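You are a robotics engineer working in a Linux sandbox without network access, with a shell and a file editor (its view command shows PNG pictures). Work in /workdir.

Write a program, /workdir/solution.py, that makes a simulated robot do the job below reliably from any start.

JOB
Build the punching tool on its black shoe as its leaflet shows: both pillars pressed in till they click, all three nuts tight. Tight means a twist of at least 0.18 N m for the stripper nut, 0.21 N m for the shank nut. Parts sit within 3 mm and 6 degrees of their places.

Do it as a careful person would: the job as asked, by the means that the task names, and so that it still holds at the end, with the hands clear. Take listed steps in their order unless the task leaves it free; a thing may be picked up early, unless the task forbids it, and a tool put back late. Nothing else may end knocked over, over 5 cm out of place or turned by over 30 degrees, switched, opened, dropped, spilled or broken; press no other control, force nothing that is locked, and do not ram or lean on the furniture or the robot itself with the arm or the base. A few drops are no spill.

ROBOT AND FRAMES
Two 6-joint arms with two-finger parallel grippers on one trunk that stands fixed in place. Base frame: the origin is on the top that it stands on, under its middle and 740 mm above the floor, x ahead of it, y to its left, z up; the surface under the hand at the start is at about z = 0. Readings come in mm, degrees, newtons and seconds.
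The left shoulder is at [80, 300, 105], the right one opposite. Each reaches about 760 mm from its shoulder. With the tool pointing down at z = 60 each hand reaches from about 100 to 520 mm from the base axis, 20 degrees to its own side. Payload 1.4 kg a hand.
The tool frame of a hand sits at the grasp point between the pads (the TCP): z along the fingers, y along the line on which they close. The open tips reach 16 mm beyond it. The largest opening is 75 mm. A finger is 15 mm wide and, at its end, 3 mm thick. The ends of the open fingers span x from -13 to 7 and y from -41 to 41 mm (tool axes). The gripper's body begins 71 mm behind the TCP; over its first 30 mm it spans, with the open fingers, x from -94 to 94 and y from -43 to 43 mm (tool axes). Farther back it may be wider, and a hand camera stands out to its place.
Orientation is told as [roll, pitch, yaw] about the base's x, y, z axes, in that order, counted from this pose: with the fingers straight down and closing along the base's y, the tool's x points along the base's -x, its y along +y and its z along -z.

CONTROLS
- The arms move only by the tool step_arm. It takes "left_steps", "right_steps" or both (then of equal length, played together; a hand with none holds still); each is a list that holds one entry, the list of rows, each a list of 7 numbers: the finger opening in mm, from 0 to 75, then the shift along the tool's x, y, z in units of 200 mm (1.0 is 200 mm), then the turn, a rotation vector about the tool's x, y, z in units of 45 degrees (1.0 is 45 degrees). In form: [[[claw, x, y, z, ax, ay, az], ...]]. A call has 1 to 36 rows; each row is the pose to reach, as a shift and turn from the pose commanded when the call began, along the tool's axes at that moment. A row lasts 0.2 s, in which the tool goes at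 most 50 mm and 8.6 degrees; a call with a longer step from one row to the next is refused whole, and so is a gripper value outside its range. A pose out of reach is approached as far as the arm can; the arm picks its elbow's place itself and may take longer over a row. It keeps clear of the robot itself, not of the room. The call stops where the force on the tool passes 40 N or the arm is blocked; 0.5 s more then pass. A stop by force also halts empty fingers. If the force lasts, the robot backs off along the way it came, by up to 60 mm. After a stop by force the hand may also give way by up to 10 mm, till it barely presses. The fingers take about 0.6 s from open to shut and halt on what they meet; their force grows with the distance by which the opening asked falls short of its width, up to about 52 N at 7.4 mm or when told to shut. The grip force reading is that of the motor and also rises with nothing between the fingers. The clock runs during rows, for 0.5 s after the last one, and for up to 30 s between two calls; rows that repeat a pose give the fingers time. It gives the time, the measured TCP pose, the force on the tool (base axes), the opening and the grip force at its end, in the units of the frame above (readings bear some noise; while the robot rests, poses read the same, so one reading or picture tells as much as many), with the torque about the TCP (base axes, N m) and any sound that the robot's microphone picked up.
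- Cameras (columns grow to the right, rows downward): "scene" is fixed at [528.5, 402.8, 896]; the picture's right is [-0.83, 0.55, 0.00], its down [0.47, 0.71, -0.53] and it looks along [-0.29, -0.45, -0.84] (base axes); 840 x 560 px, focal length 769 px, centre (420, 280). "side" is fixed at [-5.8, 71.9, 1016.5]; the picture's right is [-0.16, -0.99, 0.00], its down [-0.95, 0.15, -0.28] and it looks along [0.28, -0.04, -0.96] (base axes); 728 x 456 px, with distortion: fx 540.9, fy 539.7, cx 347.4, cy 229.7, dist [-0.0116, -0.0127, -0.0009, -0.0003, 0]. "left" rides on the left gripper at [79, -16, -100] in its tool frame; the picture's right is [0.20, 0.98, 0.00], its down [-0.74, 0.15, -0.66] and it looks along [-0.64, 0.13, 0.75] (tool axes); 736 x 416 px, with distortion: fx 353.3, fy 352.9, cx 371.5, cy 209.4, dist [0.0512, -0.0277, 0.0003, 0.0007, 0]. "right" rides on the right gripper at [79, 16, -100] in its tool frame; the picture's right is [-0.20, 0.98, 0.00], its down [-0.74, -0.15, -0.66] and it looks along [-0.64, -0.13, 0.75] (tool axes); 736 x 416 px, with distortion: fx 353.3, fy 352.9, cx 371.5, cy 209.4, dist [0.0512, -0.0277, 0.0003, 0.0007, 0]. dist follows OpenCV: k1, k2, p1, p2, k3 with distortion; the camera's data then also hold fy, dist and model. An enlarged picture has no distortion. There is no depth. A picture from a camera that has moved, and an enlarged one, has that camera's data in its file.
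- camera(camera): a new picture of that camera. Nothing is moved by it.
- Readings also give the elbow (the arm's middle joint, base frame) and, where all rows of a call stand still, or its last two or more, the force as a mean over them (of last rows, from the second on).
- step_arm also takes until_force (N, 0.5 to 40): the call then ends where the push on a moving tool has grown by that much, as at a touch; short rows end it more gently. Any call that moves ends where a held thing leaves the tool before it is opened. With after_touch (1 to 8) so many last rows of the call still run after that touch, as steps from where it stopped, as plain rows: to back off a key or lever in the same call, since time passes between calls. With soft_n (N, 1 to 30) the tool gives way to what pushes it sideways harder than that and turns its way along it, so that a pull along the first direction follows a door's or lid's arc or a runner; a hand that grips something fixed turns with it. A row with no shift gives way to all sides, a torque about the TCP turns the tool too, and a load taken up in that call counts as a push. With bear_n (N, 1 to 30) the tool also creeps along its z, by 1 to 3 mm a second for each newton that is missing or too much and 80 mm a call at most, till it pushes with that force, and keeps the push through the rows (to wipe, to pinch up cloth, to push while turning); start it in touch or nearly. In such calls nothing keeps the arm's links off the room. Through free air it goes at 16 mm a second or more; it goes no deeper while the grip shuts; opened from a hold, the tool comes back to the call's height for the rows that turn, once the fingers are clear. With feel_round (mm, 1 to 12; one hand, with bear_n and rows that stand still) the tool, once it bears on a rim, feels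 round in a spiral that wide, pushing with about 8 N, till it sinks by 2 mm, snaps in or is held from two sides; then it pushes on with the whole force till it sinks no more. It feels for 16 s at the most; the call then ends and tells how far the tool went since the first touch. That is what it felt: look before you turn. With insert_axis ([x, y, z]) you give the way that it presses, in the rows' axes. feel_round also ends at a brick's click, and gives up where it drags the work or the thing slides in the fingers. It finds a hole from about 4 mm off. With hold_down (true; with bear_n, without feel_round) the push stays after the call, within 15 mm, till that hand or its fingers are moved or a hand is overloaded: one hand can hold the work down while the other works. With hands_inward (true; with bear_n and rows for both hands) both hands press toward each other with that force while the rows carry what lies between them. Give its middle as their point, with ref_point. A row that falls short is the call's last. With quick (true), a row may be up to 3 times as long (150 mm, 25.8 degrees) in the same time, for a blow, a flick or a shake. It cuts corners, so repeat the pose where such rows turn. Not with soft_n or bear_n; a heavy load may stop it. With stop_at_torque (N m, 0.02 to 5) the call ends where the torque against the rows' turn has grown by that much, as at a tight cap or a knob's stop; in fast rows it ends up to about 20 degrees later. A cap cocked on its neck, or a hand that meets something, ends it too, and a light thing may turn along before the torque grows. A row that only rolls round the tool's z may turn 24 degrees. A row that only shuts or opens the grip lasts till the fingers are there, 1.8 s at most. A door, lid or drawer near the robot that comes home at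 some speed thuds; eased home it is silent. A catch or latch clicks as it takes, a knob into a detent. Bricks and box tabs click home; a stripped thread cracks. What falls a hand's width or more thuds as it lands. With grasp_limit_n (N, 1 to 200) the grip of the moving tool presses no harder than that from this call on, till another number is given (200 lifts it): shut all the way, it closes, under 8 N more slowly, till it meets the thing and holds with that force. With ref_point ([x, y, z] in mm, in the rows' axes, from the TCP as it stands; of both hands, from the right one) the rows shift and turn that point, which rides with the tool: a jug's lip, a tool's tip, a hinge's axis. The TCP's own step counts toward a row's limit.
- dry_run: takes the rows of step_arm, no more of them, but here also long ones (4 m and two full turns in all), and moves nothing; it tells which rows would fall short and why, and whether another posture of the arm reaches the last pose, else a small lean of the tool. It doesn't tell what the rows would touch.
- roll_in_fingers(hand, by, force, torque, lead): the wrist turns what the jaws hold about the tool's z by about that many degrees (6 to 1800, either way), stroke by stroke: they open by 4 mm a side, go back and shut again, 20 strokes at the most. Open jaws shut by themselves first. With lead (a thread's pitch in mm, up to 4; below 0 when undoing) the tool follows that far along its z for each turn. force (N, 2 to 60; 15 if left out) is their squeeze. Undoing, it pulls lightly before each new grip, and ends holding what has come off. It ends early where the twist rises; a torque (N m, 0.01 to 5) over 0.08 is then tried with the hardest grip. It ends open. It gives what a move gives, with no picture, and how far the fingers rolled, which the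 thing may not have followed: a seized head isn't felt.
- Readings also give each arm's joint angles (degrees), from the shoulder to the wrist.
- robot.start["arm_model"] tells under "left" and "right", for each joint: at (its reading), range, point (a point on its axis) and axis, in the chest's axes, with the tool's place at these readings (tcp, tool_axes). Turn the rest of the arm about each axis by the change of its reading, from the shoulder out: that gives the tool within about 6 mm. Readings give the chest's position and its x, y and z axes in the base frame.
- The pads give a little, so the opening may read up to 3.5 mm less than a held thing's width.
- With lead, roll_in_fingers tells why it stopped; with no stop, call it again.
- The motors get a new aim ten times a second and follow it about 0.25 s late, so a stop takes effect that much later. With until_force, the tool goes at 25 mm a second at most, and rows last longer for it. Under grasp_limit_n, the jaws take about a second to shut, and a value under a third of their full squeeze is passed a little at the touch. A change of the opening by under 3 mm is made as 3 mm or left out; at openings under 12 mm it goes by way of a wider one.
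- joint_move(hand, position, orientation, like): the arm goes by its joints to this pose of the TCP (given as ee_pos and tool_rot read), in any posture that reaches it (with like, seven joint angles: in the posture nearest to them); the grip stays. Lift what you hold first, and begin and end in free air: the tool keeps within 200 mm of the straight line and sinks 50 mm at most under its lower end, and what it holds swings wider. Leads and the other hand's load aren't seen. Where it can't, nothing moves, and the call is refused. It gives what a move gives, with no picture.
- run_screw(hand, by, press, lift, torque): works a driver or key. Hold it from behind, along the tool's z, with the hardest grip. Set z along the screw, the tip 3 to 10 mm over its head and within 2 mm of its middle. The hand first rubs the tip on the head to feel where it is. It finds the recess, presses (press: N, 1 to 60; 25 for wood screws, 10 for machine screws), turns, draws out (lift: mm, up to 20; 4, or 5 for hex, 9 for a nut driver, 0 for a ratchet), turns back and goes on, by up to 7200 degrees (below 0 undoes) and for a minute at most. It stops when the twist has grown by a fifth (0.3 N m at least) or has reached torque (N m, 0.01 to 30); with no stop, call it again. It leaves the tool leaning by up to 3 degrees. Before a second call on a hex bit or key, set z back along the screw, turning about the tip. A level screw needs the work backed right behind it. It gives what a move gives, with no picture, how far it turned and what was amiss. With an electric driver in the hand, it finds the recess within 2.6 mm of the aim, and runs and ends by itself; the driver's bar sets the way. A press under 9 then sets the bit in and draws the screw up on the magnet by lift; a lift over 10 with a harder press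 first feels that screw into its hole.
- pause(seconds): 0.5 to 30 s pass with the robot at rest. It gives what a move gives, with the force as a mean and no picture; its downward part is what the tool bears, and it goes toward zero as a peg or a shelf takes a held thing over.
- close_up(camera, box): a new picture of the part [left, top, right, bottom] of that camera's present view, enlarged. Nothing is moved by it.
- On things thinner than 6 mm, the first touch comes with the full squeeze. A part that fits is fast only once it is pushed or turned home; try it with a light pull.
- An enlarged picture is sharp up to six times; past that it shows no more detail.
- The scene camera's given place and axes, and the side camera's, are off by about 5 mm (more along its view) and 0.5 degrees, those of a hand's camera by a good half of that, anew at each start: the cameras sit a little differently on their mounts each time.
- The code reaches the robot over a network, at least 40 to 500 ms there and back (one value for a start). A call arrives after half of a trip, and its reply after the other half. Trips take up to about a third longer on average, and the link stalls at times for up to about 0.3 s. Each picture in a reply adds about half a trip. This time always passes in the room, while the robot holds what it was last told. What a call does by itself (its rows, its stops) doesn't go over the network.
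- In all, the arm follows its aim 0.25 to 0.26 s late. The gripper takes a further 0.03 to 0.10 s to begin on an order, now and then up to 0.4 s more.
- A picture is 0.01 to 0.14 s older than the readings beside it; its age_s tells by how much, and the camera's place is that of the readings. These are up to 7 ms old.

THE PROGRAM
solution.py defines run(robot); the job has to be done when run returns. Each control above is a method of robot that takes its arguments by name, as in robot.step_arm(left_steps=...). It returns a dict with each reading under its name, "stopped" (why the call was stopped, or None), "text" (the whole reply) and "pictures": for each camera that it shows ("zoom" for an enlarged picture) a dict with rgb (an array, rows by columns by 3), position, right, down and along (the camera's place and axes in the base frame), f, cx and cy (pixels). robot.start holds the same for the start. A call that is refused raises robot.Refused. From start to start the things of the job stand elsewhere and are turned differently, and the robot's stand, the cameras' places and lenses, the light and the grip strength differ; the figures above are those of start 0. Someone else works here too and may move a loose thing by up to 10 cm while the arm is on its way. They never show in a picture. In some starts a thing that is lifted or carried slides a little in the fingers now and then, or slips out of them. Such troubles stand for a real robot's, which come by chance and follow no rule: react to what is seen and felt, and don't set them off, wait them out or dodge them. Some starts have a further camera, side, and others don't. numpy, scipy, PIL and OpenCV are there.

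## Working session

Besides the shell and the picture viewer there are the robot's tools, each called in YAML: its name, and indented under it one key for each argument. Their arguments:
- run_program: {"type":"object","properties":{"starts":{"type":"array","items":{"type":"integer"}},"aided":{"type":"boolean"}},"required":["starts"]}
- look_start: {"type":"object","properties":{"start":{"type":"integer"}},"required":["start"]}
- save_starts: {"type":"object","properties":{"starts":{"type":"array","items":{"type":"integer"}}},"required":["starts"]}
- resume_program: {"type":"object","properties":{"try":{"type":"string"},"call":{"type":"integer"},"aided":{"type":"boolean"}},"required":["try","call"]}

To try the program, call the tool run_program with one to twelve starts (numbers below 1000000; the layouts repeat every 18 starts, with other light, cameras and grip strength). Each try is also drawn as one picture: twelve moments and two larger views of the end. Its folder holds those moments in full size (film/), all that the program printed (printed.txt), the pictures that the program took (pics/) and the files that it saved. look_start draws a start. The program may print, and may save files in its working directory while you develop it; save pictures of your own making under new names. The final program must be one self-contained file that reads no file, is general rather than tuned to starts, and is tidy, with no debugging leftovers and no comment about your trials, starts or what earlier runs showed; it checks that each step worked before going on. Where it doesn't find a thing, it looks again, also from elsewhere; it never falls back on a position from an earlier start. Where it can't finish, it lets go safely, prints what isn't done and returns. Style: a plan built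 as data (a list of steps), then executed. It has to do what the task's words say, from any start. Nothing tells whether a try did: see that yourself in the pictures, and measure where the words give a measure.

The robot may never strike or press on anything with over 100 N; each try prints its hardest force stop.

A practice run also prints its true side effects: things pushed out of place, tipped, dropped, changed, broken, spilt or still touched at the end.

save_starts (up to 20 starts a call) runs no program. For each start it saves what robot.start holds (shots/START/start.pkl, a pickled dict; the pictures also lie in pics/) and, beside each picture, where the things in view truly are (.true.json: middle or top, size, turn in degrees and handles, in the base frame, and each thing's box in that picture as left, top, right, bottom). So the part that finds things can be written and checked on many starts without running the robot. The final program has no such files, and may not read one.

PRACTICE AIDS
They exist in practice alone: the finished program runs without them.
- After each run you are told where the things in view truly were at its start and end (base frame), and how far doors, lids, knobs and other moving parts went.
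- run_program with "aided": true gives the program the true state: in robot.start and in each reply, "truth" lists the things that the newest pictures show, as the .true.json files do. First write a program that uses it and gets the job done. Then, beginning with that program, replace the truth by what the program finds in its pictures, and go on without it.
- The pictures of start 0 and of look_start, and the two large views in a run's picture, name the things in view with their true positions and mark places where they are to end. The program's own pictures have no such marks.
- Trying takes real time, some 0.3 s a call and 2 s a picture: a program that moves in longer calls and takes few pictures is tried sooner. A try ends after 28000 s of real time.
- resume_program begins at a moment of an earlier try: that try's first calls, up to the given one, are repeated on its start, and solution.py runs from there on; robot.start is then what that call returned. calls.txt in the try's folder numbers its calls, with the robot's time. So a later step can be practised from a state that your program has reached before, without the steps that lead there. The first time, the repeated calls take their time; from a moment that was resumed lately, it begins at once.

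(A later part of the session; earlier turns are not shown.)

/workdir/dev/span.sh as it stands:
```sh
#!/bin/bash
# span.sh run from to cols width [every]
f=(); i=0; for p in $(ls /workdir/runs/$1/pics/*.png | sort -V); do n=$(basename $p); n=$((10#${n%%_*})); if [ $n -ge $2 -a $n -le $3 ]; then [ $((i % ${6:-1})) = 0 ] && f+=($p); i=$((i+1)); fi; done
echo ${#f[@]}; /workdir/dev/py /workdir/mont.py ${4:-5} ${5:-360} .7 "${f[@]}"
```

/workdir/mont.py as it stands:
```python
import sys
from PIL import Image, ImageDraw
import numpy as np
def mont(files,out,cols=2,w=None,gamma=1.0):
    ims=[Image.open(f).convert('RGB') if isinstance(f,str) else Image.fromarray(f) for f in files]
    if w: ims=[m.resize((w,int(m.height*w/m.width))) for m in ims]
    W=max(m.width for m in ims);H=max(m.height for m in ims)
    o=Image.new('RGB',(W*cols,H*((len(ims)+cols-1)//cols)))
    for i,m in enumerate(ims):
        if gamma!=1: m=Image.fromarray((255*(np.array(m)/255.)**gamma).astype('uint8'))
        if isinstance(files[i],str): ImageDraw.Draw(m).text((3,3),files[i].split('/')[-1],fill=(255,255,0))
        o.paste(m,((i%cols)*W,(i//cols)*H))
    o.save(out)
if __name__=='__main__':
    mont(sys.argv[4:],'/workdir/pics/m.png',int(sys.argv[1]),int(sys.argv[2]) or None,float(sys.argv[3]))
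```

View /workdir/runs/063_start151/film.png

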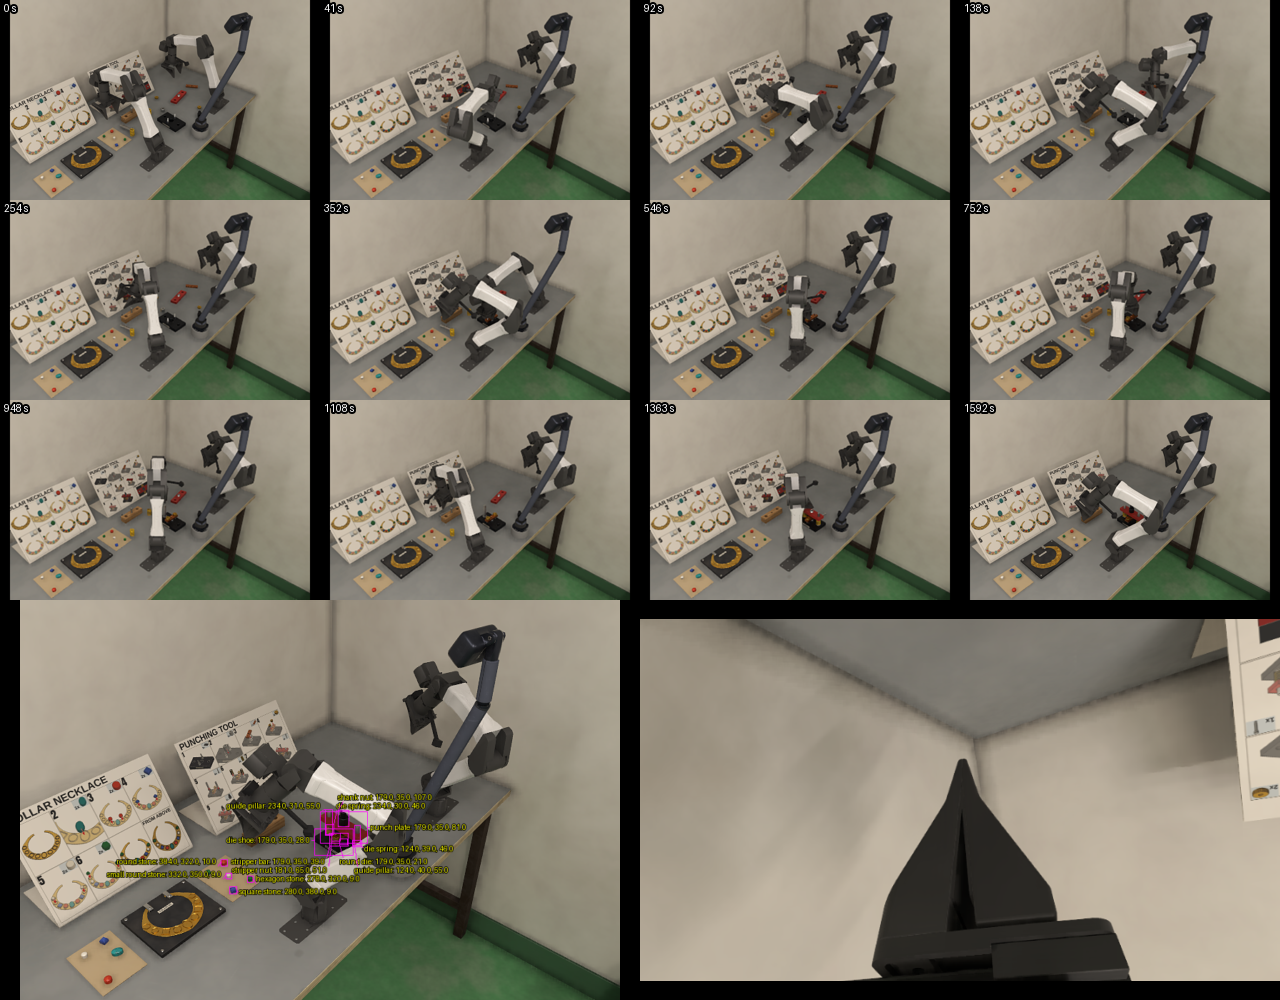

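```bash
cd /workdir && sed -n 795,880p runs/063_start151/calls.txt | awk '{printf "%s:%s:%s  ", $1,$2,$4}'; dev/span.sh 063_start151 797 870 5 360
```

```text
795:1271.7:dry_run  796:1273.5:step_arm  797:1273.7:close_up  798:1276.1:step_arm  799:1276.4:dry_run  800:1279.2:step_arm  801:1279.3:close_up  802:1280.0:dry_run  803:1281.8:step_arm  804:1283.6:step_arm  805:1283.8:dry_run  806:1285.0:step_arm  807:1285.2:close_up  808:1285.5:dry_run  809:1293.3:step_arm  810:1294.6:step_arm  811:1294.9:dry_run  812:1295.0:dry_run  813:1296.7:step_arm  814:1296.8:close_up  815:1297.9:dry_run  816:1300.0:step_arm  817:1300.1:close_up  818:1300.7:dry_run  819:1301.6:step_arm  820:1301.8:dry_run  821:1303.0:step_arm  822:1303.2:dry_run  823:1304.4:step_arm  824:1306.1:step_arm  825:1310.1:step_arm  826:1311.0:joint_move  827:1312.0:step_arm  828:1312.2:dry_run  829:1314.0:step_arm  830:1314.2:close_up  831:1317.0:dry_run  832:1323.6:step_arm  833:1323.8:dry_run  834:1327.5:step_arm  835:1327.7:close_up  836:1328.1:dry_run  837:1329.9:step_arm  838:1331.0:step_arm  839:1331.2:dry_run  840:1332.4:step_arm  841:1332.6:close_up  842:1333.1:dry_run  843:1336.9:step_arm  844:1337.2:dry_run  845:1337.3:close_up  846:1338.2:dry_run  847:1339.3:step_arm  848:1339.4:close_up  849:1340.3:dry_run  850:1341.3:step_arm  851:1343.0:step_arm  852:1348.7:step_arm  853:1349.5:joint_move  854:1357.2:step_arm  855:1361.0:step_arm  856:1361.9:joint_move  857:1363.0:step_arm  858:1363.1:dry_run  859:1365.0:step_arm  860:1365.1:close_up  861:1366.6:dry_run  862:1368.2:step_arm  863:1368.4:close_up  864:1370.2:dry_run  865:1372.7:step_arm  866:1373.7:step_arm  867:1373.9:dry_run  868:1379.2:step_arm  869:1379.3:close_up  870:1380.1:dry_run  871:1380.7:dry_run  872:1381.5:step_arm  873:1381.7:close_up  874:1382.4:dry_run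  875:1391.2:dry_run  876:1392.5:step_arm  877:1392.6:close_up  878:1393.4:dry_run  879:1395.0:step_arm  880:1396.1:step_arm  12
```

View /workdir/pics/m.png

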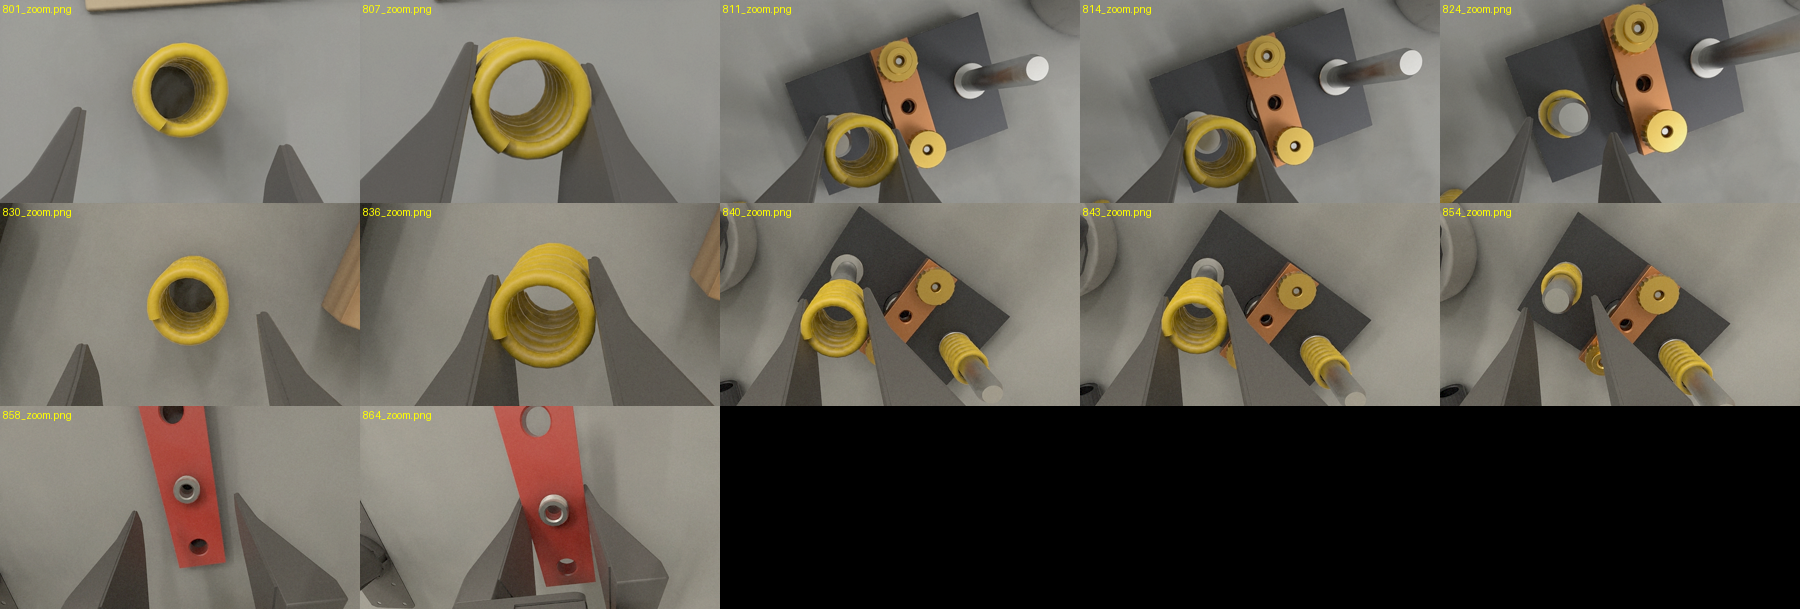

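```bash
cd /workdir && dev/span.sh 063_start151 866 1000 6 310
```

```text
24
```

View /workdir/pics/m.png

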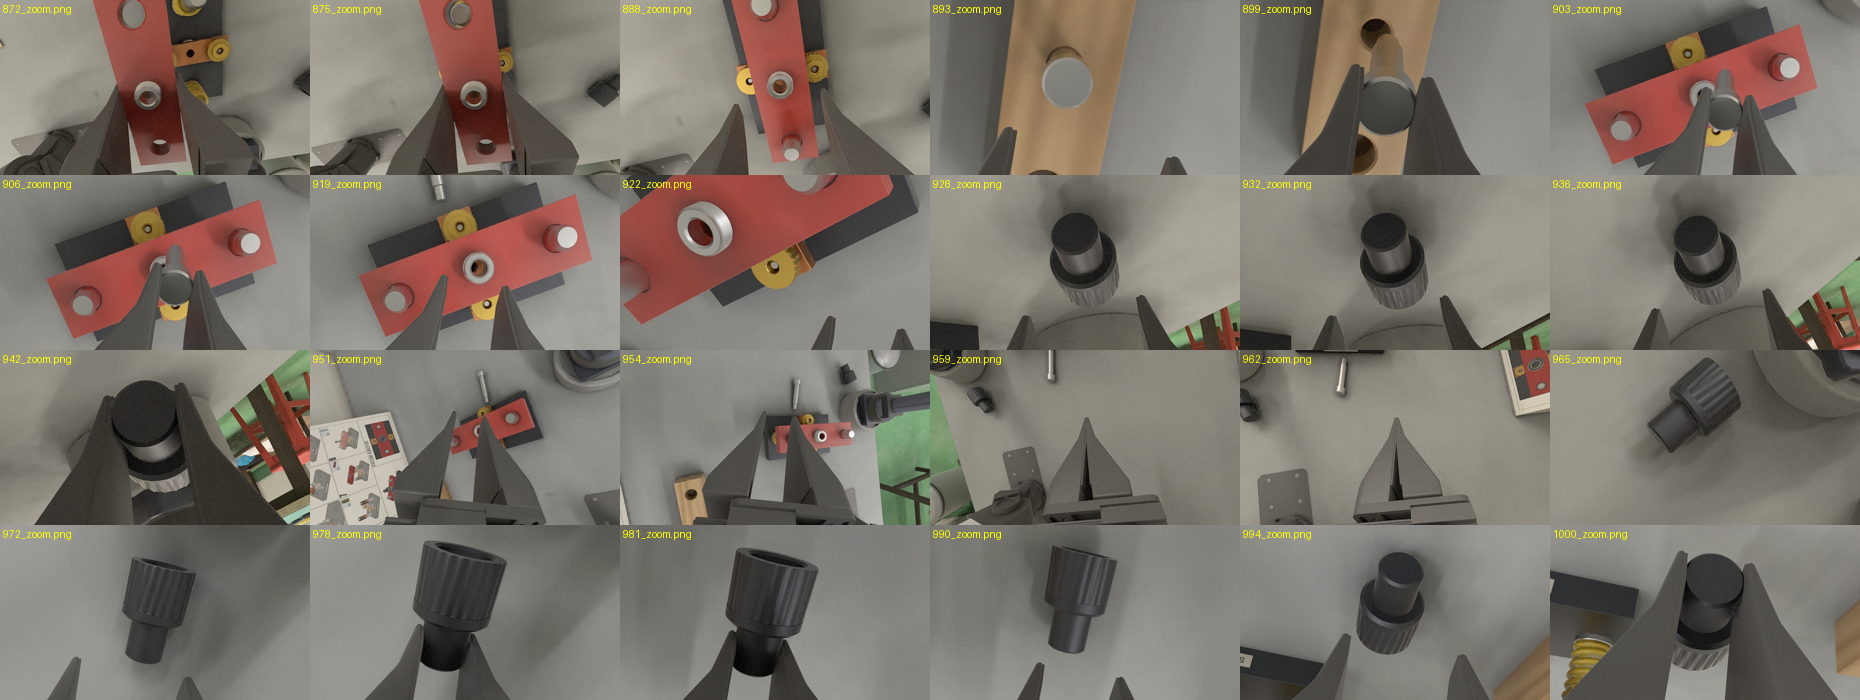

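```bash
cd /workdir && cat src/c_parts.py src/d_view.py
```

```text
# ---------------------------------------------------------------- the things, as measured

SHOE_TOP, STUD_Y, BORE_X = 20., 30., 55.


def shoe_shape():
    shape = Shape(2.5).block((-75, -45, 0), (75, 45, SHOE_TOP)).ring(14, SHOE_TOP)
    for sign in (-1, 1):
        shape.ring(8.2, SHOE_TOP, sign * BORE_X)
        shape.lathe([(7, SHOE_TOP), (7, 34), (3, 34), (3, 53.5), (2, 55)], 0, sign * STUD_Y, (1, 4))
    return shape


def bar_shape():
    shape = Shape().block((-43, -13, 0), (43, 13, 10)).ring(4.5, 10)
    return shape.ring(3.7, 10, -STUD_Y).ring(3.7, 10, STUD_Y)


def boss_shape():
    return Shape(2.5).lathe([(9.5, 16), (9.5, 26)], rings=(1,))


def plate_shape():
    shape = boss_shape().block((-75, -22, 0), (75, 22, 16)).ring(5.6, 26).ring(5.2, 0)
    for z, x in itertools.product((0, 16), (-BORE_X, BORE_X)):
        shape.ring(8.3, z, x)
    return shape


def nut_shape():
    """The edge of its boss counts most, since only that tells its underside from its top."""
    shape = Shape(1.5).lathe([(7.9, 0), (7.9, 4.6), (12.85, 4.6), (12.85, 13.5), (12.4, 14)], rings=(1, 2, 4))
    return shape.ring(3.9, 14).ring(4.3, 0).ring(7.9, 0, weight=4)


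def spring_shape():
    shape = Shape(1.5).lathe([(13, 3.5), (13, 41)], rings=())
    shape.corners[:, 2] = np.repeat([0, 44], 4)
    for z, bulge in itertools.product((3.5, 41.2), (-2, 2)):
        shape.ring(10.85, z, bulge=bulge)
    return shape


def rack_shape():
    return Shape(2.5).block((-71, -20, 0), (71, 20, 34)).ring(8.7, 34, -48).ring(8.7, 34, 48)


def leaflet_shape(half):
    face = [(0, -half, 0), (0, half, 0), (150, half, 265), (150, -half, 265)]
    return Shape(8.).line(*face, face[0]).hull(face + [(193, -half, 0), (193, half, 0)])


@functools.cache
def hand_shape(opening):
    """The two fingers and the gripper's body in the tool frame, with the fingers' outlines."""
    shape = Shape(1.5)
    for sign in (-1, 1):
        def at(*corners):
            return [(x, sign * (y + opening / 2), z) for x, y, z in corners]
        shape.line(*at((7, 23, -50), (6.8, 7.2, -11.5), (6.3, 2.7, 16), (6.3, 0, 16),
                       (-5.7, 0, 16), (-25.8, 0, -10), (-43.2, 0, -35)))
        middle = [(6.8, 0, -11.5), (6.8, 7.2, -11.5), (-27, 0, -11.5), (-27, 7.2, -11.5)]
        upper = [(7, 0, -50), (7, 23, -50), (-60, 0, -50), (-60, 23, -50)]
        shape.hull(at((6.3, 0, 16), (6.3, 2.7, 16), (-5.7, 0, 16), (-5.7, 2.7, 16), *middle))
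        shape.hull(at(*middle, *upper))
        shape.hull(at(*upper, *itertools.product((7, -94), (0, 25), (-60, -72))))
    return shape.block((-94, -45, -100), (10, 45, -64), edges=False)


# colours: (brightness, redness, yellowness), as logarithms against the grey table
BLACK, STEEL, PAPER, WOOD = (-.95, 0, -.04), (.15, 0, .02), (.45, .02, .05), (0, .25, .36)
RED, ORANGE, YELLOW = (-.6, .88, .07), (-.2, .49, .46), (-.15, .22, .82)


class Kind:
    """What all things of one sort share. Their frame stands at the foot, with z up when fitted.

    grips: (height on the axis, width there, how far the fingertips reach past that point).
    asides: how far from the first grip a long part may also be held, though only to lay it down elsewhere;
    handles: further grips for that alone.
    lying: (height of the axis at the foot, its slope) for a part on its side; lies: it is laid out so.
    overturns: it may land on its head when it falls.
    drop: from how far above its seat it may be let go. knurl: the height at which a nut's rim begins.
    """

    def __init__(self, name, shape, colour=None, mass=0., grips=(), lying=None, asides=(), handles=(), lies=False,
                 overturns=False, foot=0., drop=3., knurl=0.):
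        self.name, self.shape, self.colour, self.mass = name, shape, colour, mass
        self.grips, self.asides, self.handles, self.drop, self.knurl = grips, asides, handles, drop, knurl
        self.round, self.overturns = not shape.hulls, overturns
        self.middle = (shape.corners.min(0) + shape.corners.max(0)) / 2
        self.size = np.ptp(shape.corners, axis=0)
        self.standing = shift(z=foot)
        self.lying = lying and shift(-self.middle[2], 0, lying[0]) @ turn('y', np.pi / 2 + lying[1] * DEG)
        overturned = shift(z=self.size[2]) @ turn('x', np.pi)
        self.stances = [self.standing] + [self.lying] * bool(lying) + [overturned] * overturns
        self.usual = self.lying if lies else self.standing


SHOE = Kind('shoe', shoe_shape(), BLACK)
RACK = Kind('rack', rack_shape(), WOOD)
LEAFLET = Kind('leaflet', leaflet_shape(210), PAPER)
DIE = Kind('die', Shape(1.5).lathe([(13, 0), (14, 1), (14, 21), (13, 22)]).ring(4.2, 0).ring(4.2, 22),
           STEEL, .09, [(17.5, 27, 5)], (13.5, 0))
BAR = Kind('stripper bar', bar_shape(), ORANGE, .17, [(5.5, 26, 4)], asides=(-34, -18, 18, 34))
NUT = Kind('stripper nut', nut_shape(), YELLOW, .04, [(8, 25, 5)], (12.6, 0), overturns=True, drop=1.7, knurl=4.5)
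PILLAR = Kind('pillar', Shape(1.5).lathe([(8, 0), (8, 14), (13, 14), (13, 18), (8.1, 18), (8.1, 93.5), (6, 99)],
                                         rings=(0, 2, 3, 4, 6)),
              STEEL, .17, [(48, 16, 7), (62, 16, 7), (78, 16, 7)], (14.2, 3.8), asides=(-42, -20, 40), lies=True)
SPRING = Kind('spring', spring_shape(), YELLOW, .04, [(28, 25, 7)], (12.5, 0), drop=5)
PLATE = Kind('punch plate', plate_shape(), RED, .22, [(7.5, 44, 5.5)], (75, 0),
             asides=(-64, -34, -18, 18, 34, 64), handles=[(22, 19, 4)], overturns=True)
PUNCH = Kind('punch', Shape(1.).lathe([(4, 0), (4, 11), (5, 11), (5, 55), (7.55, 55), (7.55, 64), (6.8, 65)],
                                      rings=(4, 5, 6)), STEEL, .04, [(61, 15, 4.5)], (4, -3.6), foot=4, drop=6)
SHANK = Kind('shank nut', Shape(1.5).lathe([(15, 0), (15, 23), (13.5, 24.5), (9.5, 24.5), (9.5, 43.2), (8.5, 44.2)],
                                           rings=(0, 1, 2, 4, 5)).ring(11.2, 0),
             BLACK, .12, [(14, 29, 7), (37, 18, 7)], (14.5, 0), lies=True, overturns=True, drop=1.7, knurl=11)
POLE = Kind('camera pole', Shape(9.).lathe([(52, 0), (52, 45), (42, 45), (42, 80), (24, 80), (24, 900)]))
FOOT = Kind('foot of an arm', Shape(9.).block((-40, -102, 0), (40, 102, 6)).lathe([(48, 0), (48, 140)]))
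BACKDROP = Kind('row in which leaflets may stand', leaflet_shape(900))
WALL = Kind('wall behind the leaflets', Shape().block((0, -900, 0), (99, 1200, 900), edges=False))
SIDE_FENCE = Kind('end of the work place', Shape().block((-400, -99, 0), (900, 0, 700), edges=False))
NEXT_JOB = Kind('things before the next leaflet', Shape().block((-272, -240, 0), (-112, 150, 22), edges=False))
UNSEEN = Kind('room of parts not yet seen', Shape().block((130, -520, 0), (600, 420, 70), edges=False))


class Thing:
    def __init__(self, kind, pose):
        self.kind, self.pose = kind, pose
        self.seat = None  # its pose in the shoe's frame, once it is fitted
        self.fast = False  # it has clicked in or is screwed tight
        self.propped = False  # it rests on something other than the table
        self.trust = 0.  # by how much another pose has to fit better to replace the measured one

    @property
    def middle(self):
        return self.pose[:3, :3] @ self.kind.middle + self.pose[:3, 3]

    @property
    def corners(self):
        return carry(self.pose, self.kind.shape.corners)

    @property
    def on_its_side(self):
        return abs(self.pose[2, 2]) < .9

    def overlaps(self, things):
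        return gaps((self.corners + 2 * self.middle) / 3, 0., things).min() < 0


# ---------------------------------------------------------------- pictures and fitting shapes to them

class Lens:
    """A camera without its picture. pose is the camera's: x right, y down, z ahead."""

    def __init__(self, picture):
        self.f, self.centre = picture['f'], np.array([picture['cx'], picture['cy']]) - .5
        self.size = np.array(picture['rgb'].shape[1::-1])
        axes = np.array([picture['right'], picture['down'], picture['along']]).T
        self.pose = self.given = pose_of(Rotation.from_matrix(axes).as_matrix(), picture['position'])
        self.screens = []  # (shape, its pose from the camera, margin) of the robot's own parts
        self.greys = []  # the table's colour in the wide views so far

    def project(self, points):
        """Pixels of points that are given in the camera's frame."""
        return self.f * points[..., :2] / np.maximum(points[..., 2:], 1.) + self.centre

    def box_round(self, points, margin):
        """The part of the picture, for a close-up, that holds the points and margin mm round them."""
        pixels = self.project(points)
        low, high = pixels.min(0).clip(0, self.size), pixels.max(0).clip(0, self.size)
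        span = high - low + 2 * margin * self.f / max(np.median(points[:, 2]), 50)
        half = self.size / 2 * np.clip((span / self.size).max(), 1 / 6, 1)
        middle = ((low + high) / 2).clip(half, self.size - half)
        return np.rint(np.r_[middle - half, middle + half]).astype(int).tolist()

    def shows(self, points, screens=(), border=3, whole=False):
        pixels = self.project(points)
        seen = (points[:, 2] > 10) & ((pixels > border) & (pixels < self.size - 1 - border)).all(1)
        for shape, pose, margin in () if whole else [*self.screens, *screens]:
            if seen.any():
                back = inv(pose)
                seen[seen] = ~shape.hides(back[:3, 3], carry(back, points[seen]), margin)
        return seen

    def outline(self, shape, pose, screens=(), whole=False):
        """The visible edge points of a shape at a pose (from the camera), their pixels and normals."""
        points, tangents = shape.edges(inv(pose)[:3, 3])
        ahead = carry(pose, points)
        seen = slice(None) if whole else self.shows(ahead, screens)
        points, ahead, tangents = points[seen], ahead[seen], tangents[seen] @ pose[:3, :3].T
        along = tangents[:, :2] - ahead[:, :2] * tangents[:, 2:] / ahead[:, 2:]
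        keep = norm(along, axis=1) > .25
        return points[keep], ahead[keep], unit(along[keep, ::-1] * [-1, 1])


def cells_of(pixels, scale, chart):
    """Rows and columns of the pixels in a chart that has cells of scale x scale pixels and a rim of one cell."""
    cells = np.rint((pixels - scale // 2) / scale + 1).astype(int)
    return cells[..., 1].clip(0, chart.shape[0] - 1), cells[..., 0].clip(0, chart.shape[1] - 1)


TINTS = np.float32([[0, 1, 0], [1, -1, 1], [0, 0, -1]])  # from red, green and blue to brightness, redness, yellowness


class View(Lens):
    """One picture, free of distortion."""

    def __init__(self, picture):
        super().__init__(picture)
        rgb = picture['rgb']
        if picture.get('dist') is not None:
            lens = np.array([[self.f, 0, self.centre[0]], [0, picture['fy'], self.centre[1]], [0, 0, 1]])
            plain = lens.copy()
            plain[1, 1] = self.f
            rgb = cv2.undistort(rgb, lens, np.array(picture['dist'], float), None, plain)
        self.image = np.log(rgb.astype(np.float32) + 14)
        self.grey = np.median(self.image[:len(rgb) // 2:5, ::5] @ TINTS, (0, 1))  # the table's colour
        self.answers = {}

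    def find_edges(self, pixels, normals, reach):
        """For each pixel, the offset along its normal to the likeliest edge, and that edge's clearness."""
        stride = max(1., reach / 14)
        count = int(np.ceil(reach / stride)) + 3
        image = self.blurred(.6 * round(stride) + .15)
        offsets = np.arange(-count, count + 1) * stride
        grid = (pixels[:, None, None] + offsets[:, None, None] * normals[:, None, None]
                + np.arange(-3, 4)[:, None] * stride * (normals[:, ::-1] * [1, -1])[:, None, None])
        grid = grid.reshape(len(pixels), -1, 2).astype(np.float32)
        samples = cv2.remap(image, grid, None, cv2.INTER_LINEAR, borderMode=cv2.BORDER_REPLICATE)
        profile = samples.reshape(len(pixels), len(offsets), -1, 3).mean(2)
        slope = norm(profile[:, 2:] - profile[:, :-2], axis=2)
        before, middle, after = slope[:, :-2], slope[:, 1:-1], slope[:, 2:]
        floor = max(.045, 2.2 * np.percentile(slope, 30))
        clear = np.where((middle >= before) & (middle > after), middle ** 2 / (middle ** 2 + floor ** 2), 0)
        offsets = offsets[2:-2]
        best = np.argmax(clear * middle ** .25 * np.exp(-.7 * (offsets / reach) ** 2), 1)
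        pick = np.arange(len(pixels)), best
        bend = np.minimum(before[pick] - 2 * middle[pick] + after[pick], -1e-6)
        return offsets[best] + stride * np.clip((before[pick] - after[pick]) / (2 * bend), -.5, .5), clear[pick]

    def blurred(self, sigma):
        if sigma not in self.answers:
            self.answers[sigma] = cv2.GaussianBlur(self.image, (0, 0), sigma)
        return self.answers[sigma]

    def tints(self):
        """The colour of each pixel."""
        return self.blurred(1.15) @ TINTS - self.grey

    def has_colour(self, colour, zoom):
        """A chart of the pixels that have this colour; steel also has to shine out of its surroundings."""
        off = self.tints() - np.float32(colour)
        same = (abs(off[..., 0]) < .65) & (norm(off[..., 1:], axis=2) < .1 + .3 * norm(colour[1:]))
        if colour is STEEL:
            same &= cv2.morphologyEx(off[..., 0], cv2.MORPH_TOPHAT, np.ones((int(28 * zoom),) * 2)) > .14
        return np.pad(same.astype(np.float32), 1)

    def edge_maps(self, scale):
        """How clearly an edge runs through each cell of scale x scale pixels, for 8 directions."""
        if ('edges', scale) not in self.answers:
            image = cv2.GaussianBlur(self.image, (0, 0), .55 * scale + .25)
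            image = image[scale // 2::scale, scale // 2::scale]
            gx, gy = (cv2.Sobel(image, cv2.CV_32F, k, 1 - k) / 4 for k in (1, 0))
            floor = max(.08, 2.5 * float(np.median(norm(gx, axis=2))))
            maps = []
            for angle in np.arange(8) * np.pi / 8:
                cos, sin = np.float32(np.cos(angle)), np.float32(np.sin(angle))
                across = ((gx * cos + gy * sin) ** 2).sum(2)
                along = ((gy * cos - gx * sin) ** 2).sum(2)
                clear = (across - 2 * along).clip(0) / (across + along + floor ** 2)
                maps.append(np.pad(clear - .5 * cv2.blur(clear, (11, 11)), 1))
            self.answers['edges', scale] = np.array(maps, np.float32)
        return self.answers['edges', scale]

    def edge_score(self, pixels, normals, scale):
        """Looks up the edge maps; pixels outside the picture count as no edge."""
        direction = np.rint(np.arctan2(normals[..., 1], normals[..., 0]) * 8 / np.pi).astype(int) % 8
        maps = self.edge_maps(scale)
        return maps[direction, *cells_of(pixels, scale, maps[0])]

    def best_slide(self, outlines, reach):
        """The shift in the picture, of up to reach pixels, that lays the outlines best on its edges."""
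        pixels = self.project(np.vstack([o[1] for o in outlines]))
        normals = np.vstack([o[2] for o in outlines])
        if len(pixels) < 8:
            return np.zeros(2)
        thin, scale = 1 + len(pixels) // 260, int(np.clip(reach // 22, 2, 6))
        steps = np.arange(-int(reach / scale), int(reach / scale) + 1) * scale
        slides = np.stack(np.meshgrid(steps, steps), -1).reshape(-1, 2)
        score = self.edge_score(pixels[::thin] + slides[:, None], normals[::thin], scale).mean(1)
        return slides[np.argmax(score * (1 - .2 * (norm(slides, axis=1) / reach) ** 2))].astype(float)


class FixedCamera:
    """A camera that stands in the room."""

    def __init__(self, robot, name):
        self.name, self.lens = name, Lens(robot.start['pictures'][name])
        self.eye = self.lens.given

    def locate(self, view):
        view.pose = self.eye


def sides(pixels):
    """Which points of an outline lie in its left, its right, its front and its rear half."""
    offsets = pixels - pixels.mean(0)
    along, across = np.linalg.svd(offsets, full_matrices=False)[2] @ offsets.T
    return [sign * (2 * way - way.min() - way.max()) >= 0 for way in (across, along) for sign in (-1, 1)]


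class Sighting:
    """A shape in a view; place(x) gives its pose from the camera for the unknowns x."""

    def __init__(self, view, shape, screens, place):
        self.view, self.shape, self.place, self.screens = view, shape, place, screens
        self.support, self.count = 0., 0  # the share of its outline's points that lie on edges, and their number
        self.hits = self.places = None  # for each point, how well it does, and where it is across the view in mm

    def even_support(self, leeway):
        """The support, cut down where it rests on edges that fall together, or on one half of the outline."""
        if not self.support:
            return 0.
        weights = 1 / KDTree(self.places).query_ball_point(self.places, 1.3, return_length=True)
        halves = [np.average(self.hits[side], weights=weights[side]) + leeway for side in sides(self.places)]
        return min(self.support, np.average(self.hits, weights=weights) + .06, *halves)

    def outline(self, x):
        return self.view.outline(self.shape, self.place(x), self.screens)

    def equations(self, x, reach, slide=None):
        """Rows of the linearised fit in mm: their gradients, misses and clearness."""
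        view, pose = self.view, self.place(x)
        points, ahead, normals = self.outline(x)
        self.count, self.support = len(points), 0.
        if len(points) < 4:
            return np.zeros((0, len(x))), np.zeros(0), np.zeros(0), np.zeros(0)
        size = ahead[:, 2] / view.f
        if slide is None:
            miss, clear = view.find_edges(view.project(ahead), normals, max(2., reach / np.median(size)))
        else:
            miss, clear = normals @ slide, np.ones(len(points))
        push = np.c_[normals, -np.sum(normals * ahead[:, :2], 1) / ahead[:, 2]] @ pose[:3, :3]
        back = inv(pose)
        change = np.array([back @ self.place(x + step) - np.eye(4) for step in np.eye(len(x)) * 1e-5]) * 1e5
        twist = np.c_[change[:, :3, 3], change[:, 2, 1], change[:, 0, 2], change[:, 1, 0]]
        self.hits, self.places = clear * (abs(miss) < np.maximum(1.2, .5 / size)), view.project(ahead) * size.mean()
        self.support = self.hits.mean()
        return np.c_[push, np.cross(points, push)] @ twist.T, miss * size, clear, np.hypot(.2, .5 * size)


NARROW = (3., 2., 1.2, .8, .6)
WIDE = (6., 4.5, *NARROW)


def fit(sightings, start, spread, search=0., reaches=NARROW):
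    """Moves the unknowns till the shapes lie on the pictures' edges.

    spread is how uncertain the start is (deviations or a covariance), search how far in mm the
    shapes may lie from it in the pictures. Gives the unknowns and their covariance.
    """
    start = np.array(start, float)
    prior = inv(np.diag(np.square(spread)) if np.ndim(spread) == 1 else spread)
    x, known = start, prior
    for reach in ([None] if search else []) + list(reaches):
        slides = {}
        for view in {s.view for s in sightings} if reach is None else ():
            outlines = [s.outline(x) for s in sightings if s.view is view]
            depths = np.concatenate([o[1][:, 2] for o in outlines])
            if len(depths):
                slides[view] = view.best_slide(outlines, search * view.f / np.median(depths))
        rows = [s.equations(x, reach, slides.get(s.view)) for s in sightings]
        share = np.concatenate([np.full(len(r[1]), 25 / (25 + len(r[1]))) for r in rows])
        gradient, miss, clear, noise = (np.concatenate(column) for column in zip(*rows))
        step = np.zeros(len(x))
        for narrowing in (1., .6, .4, .3):
            scale = np.maximum(noise, (reach or 8.) * narrowing)
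            left = miss - gradient @ step
            weight = share * clear / (1 + (left / scale) ** 2) ** 2 / np.maximum(noise, .4 * scale) ** 2
            known = prior + gradient.T @ (weight[:, None] * gradient)
            step = np.linalg.solve(known, prior @ (start - x) + gradient.T @ (weight * miss))
        x = x + step
    for sighting in sightings:
        sighting.equations(x, .6)
    return x, inv(known)
```

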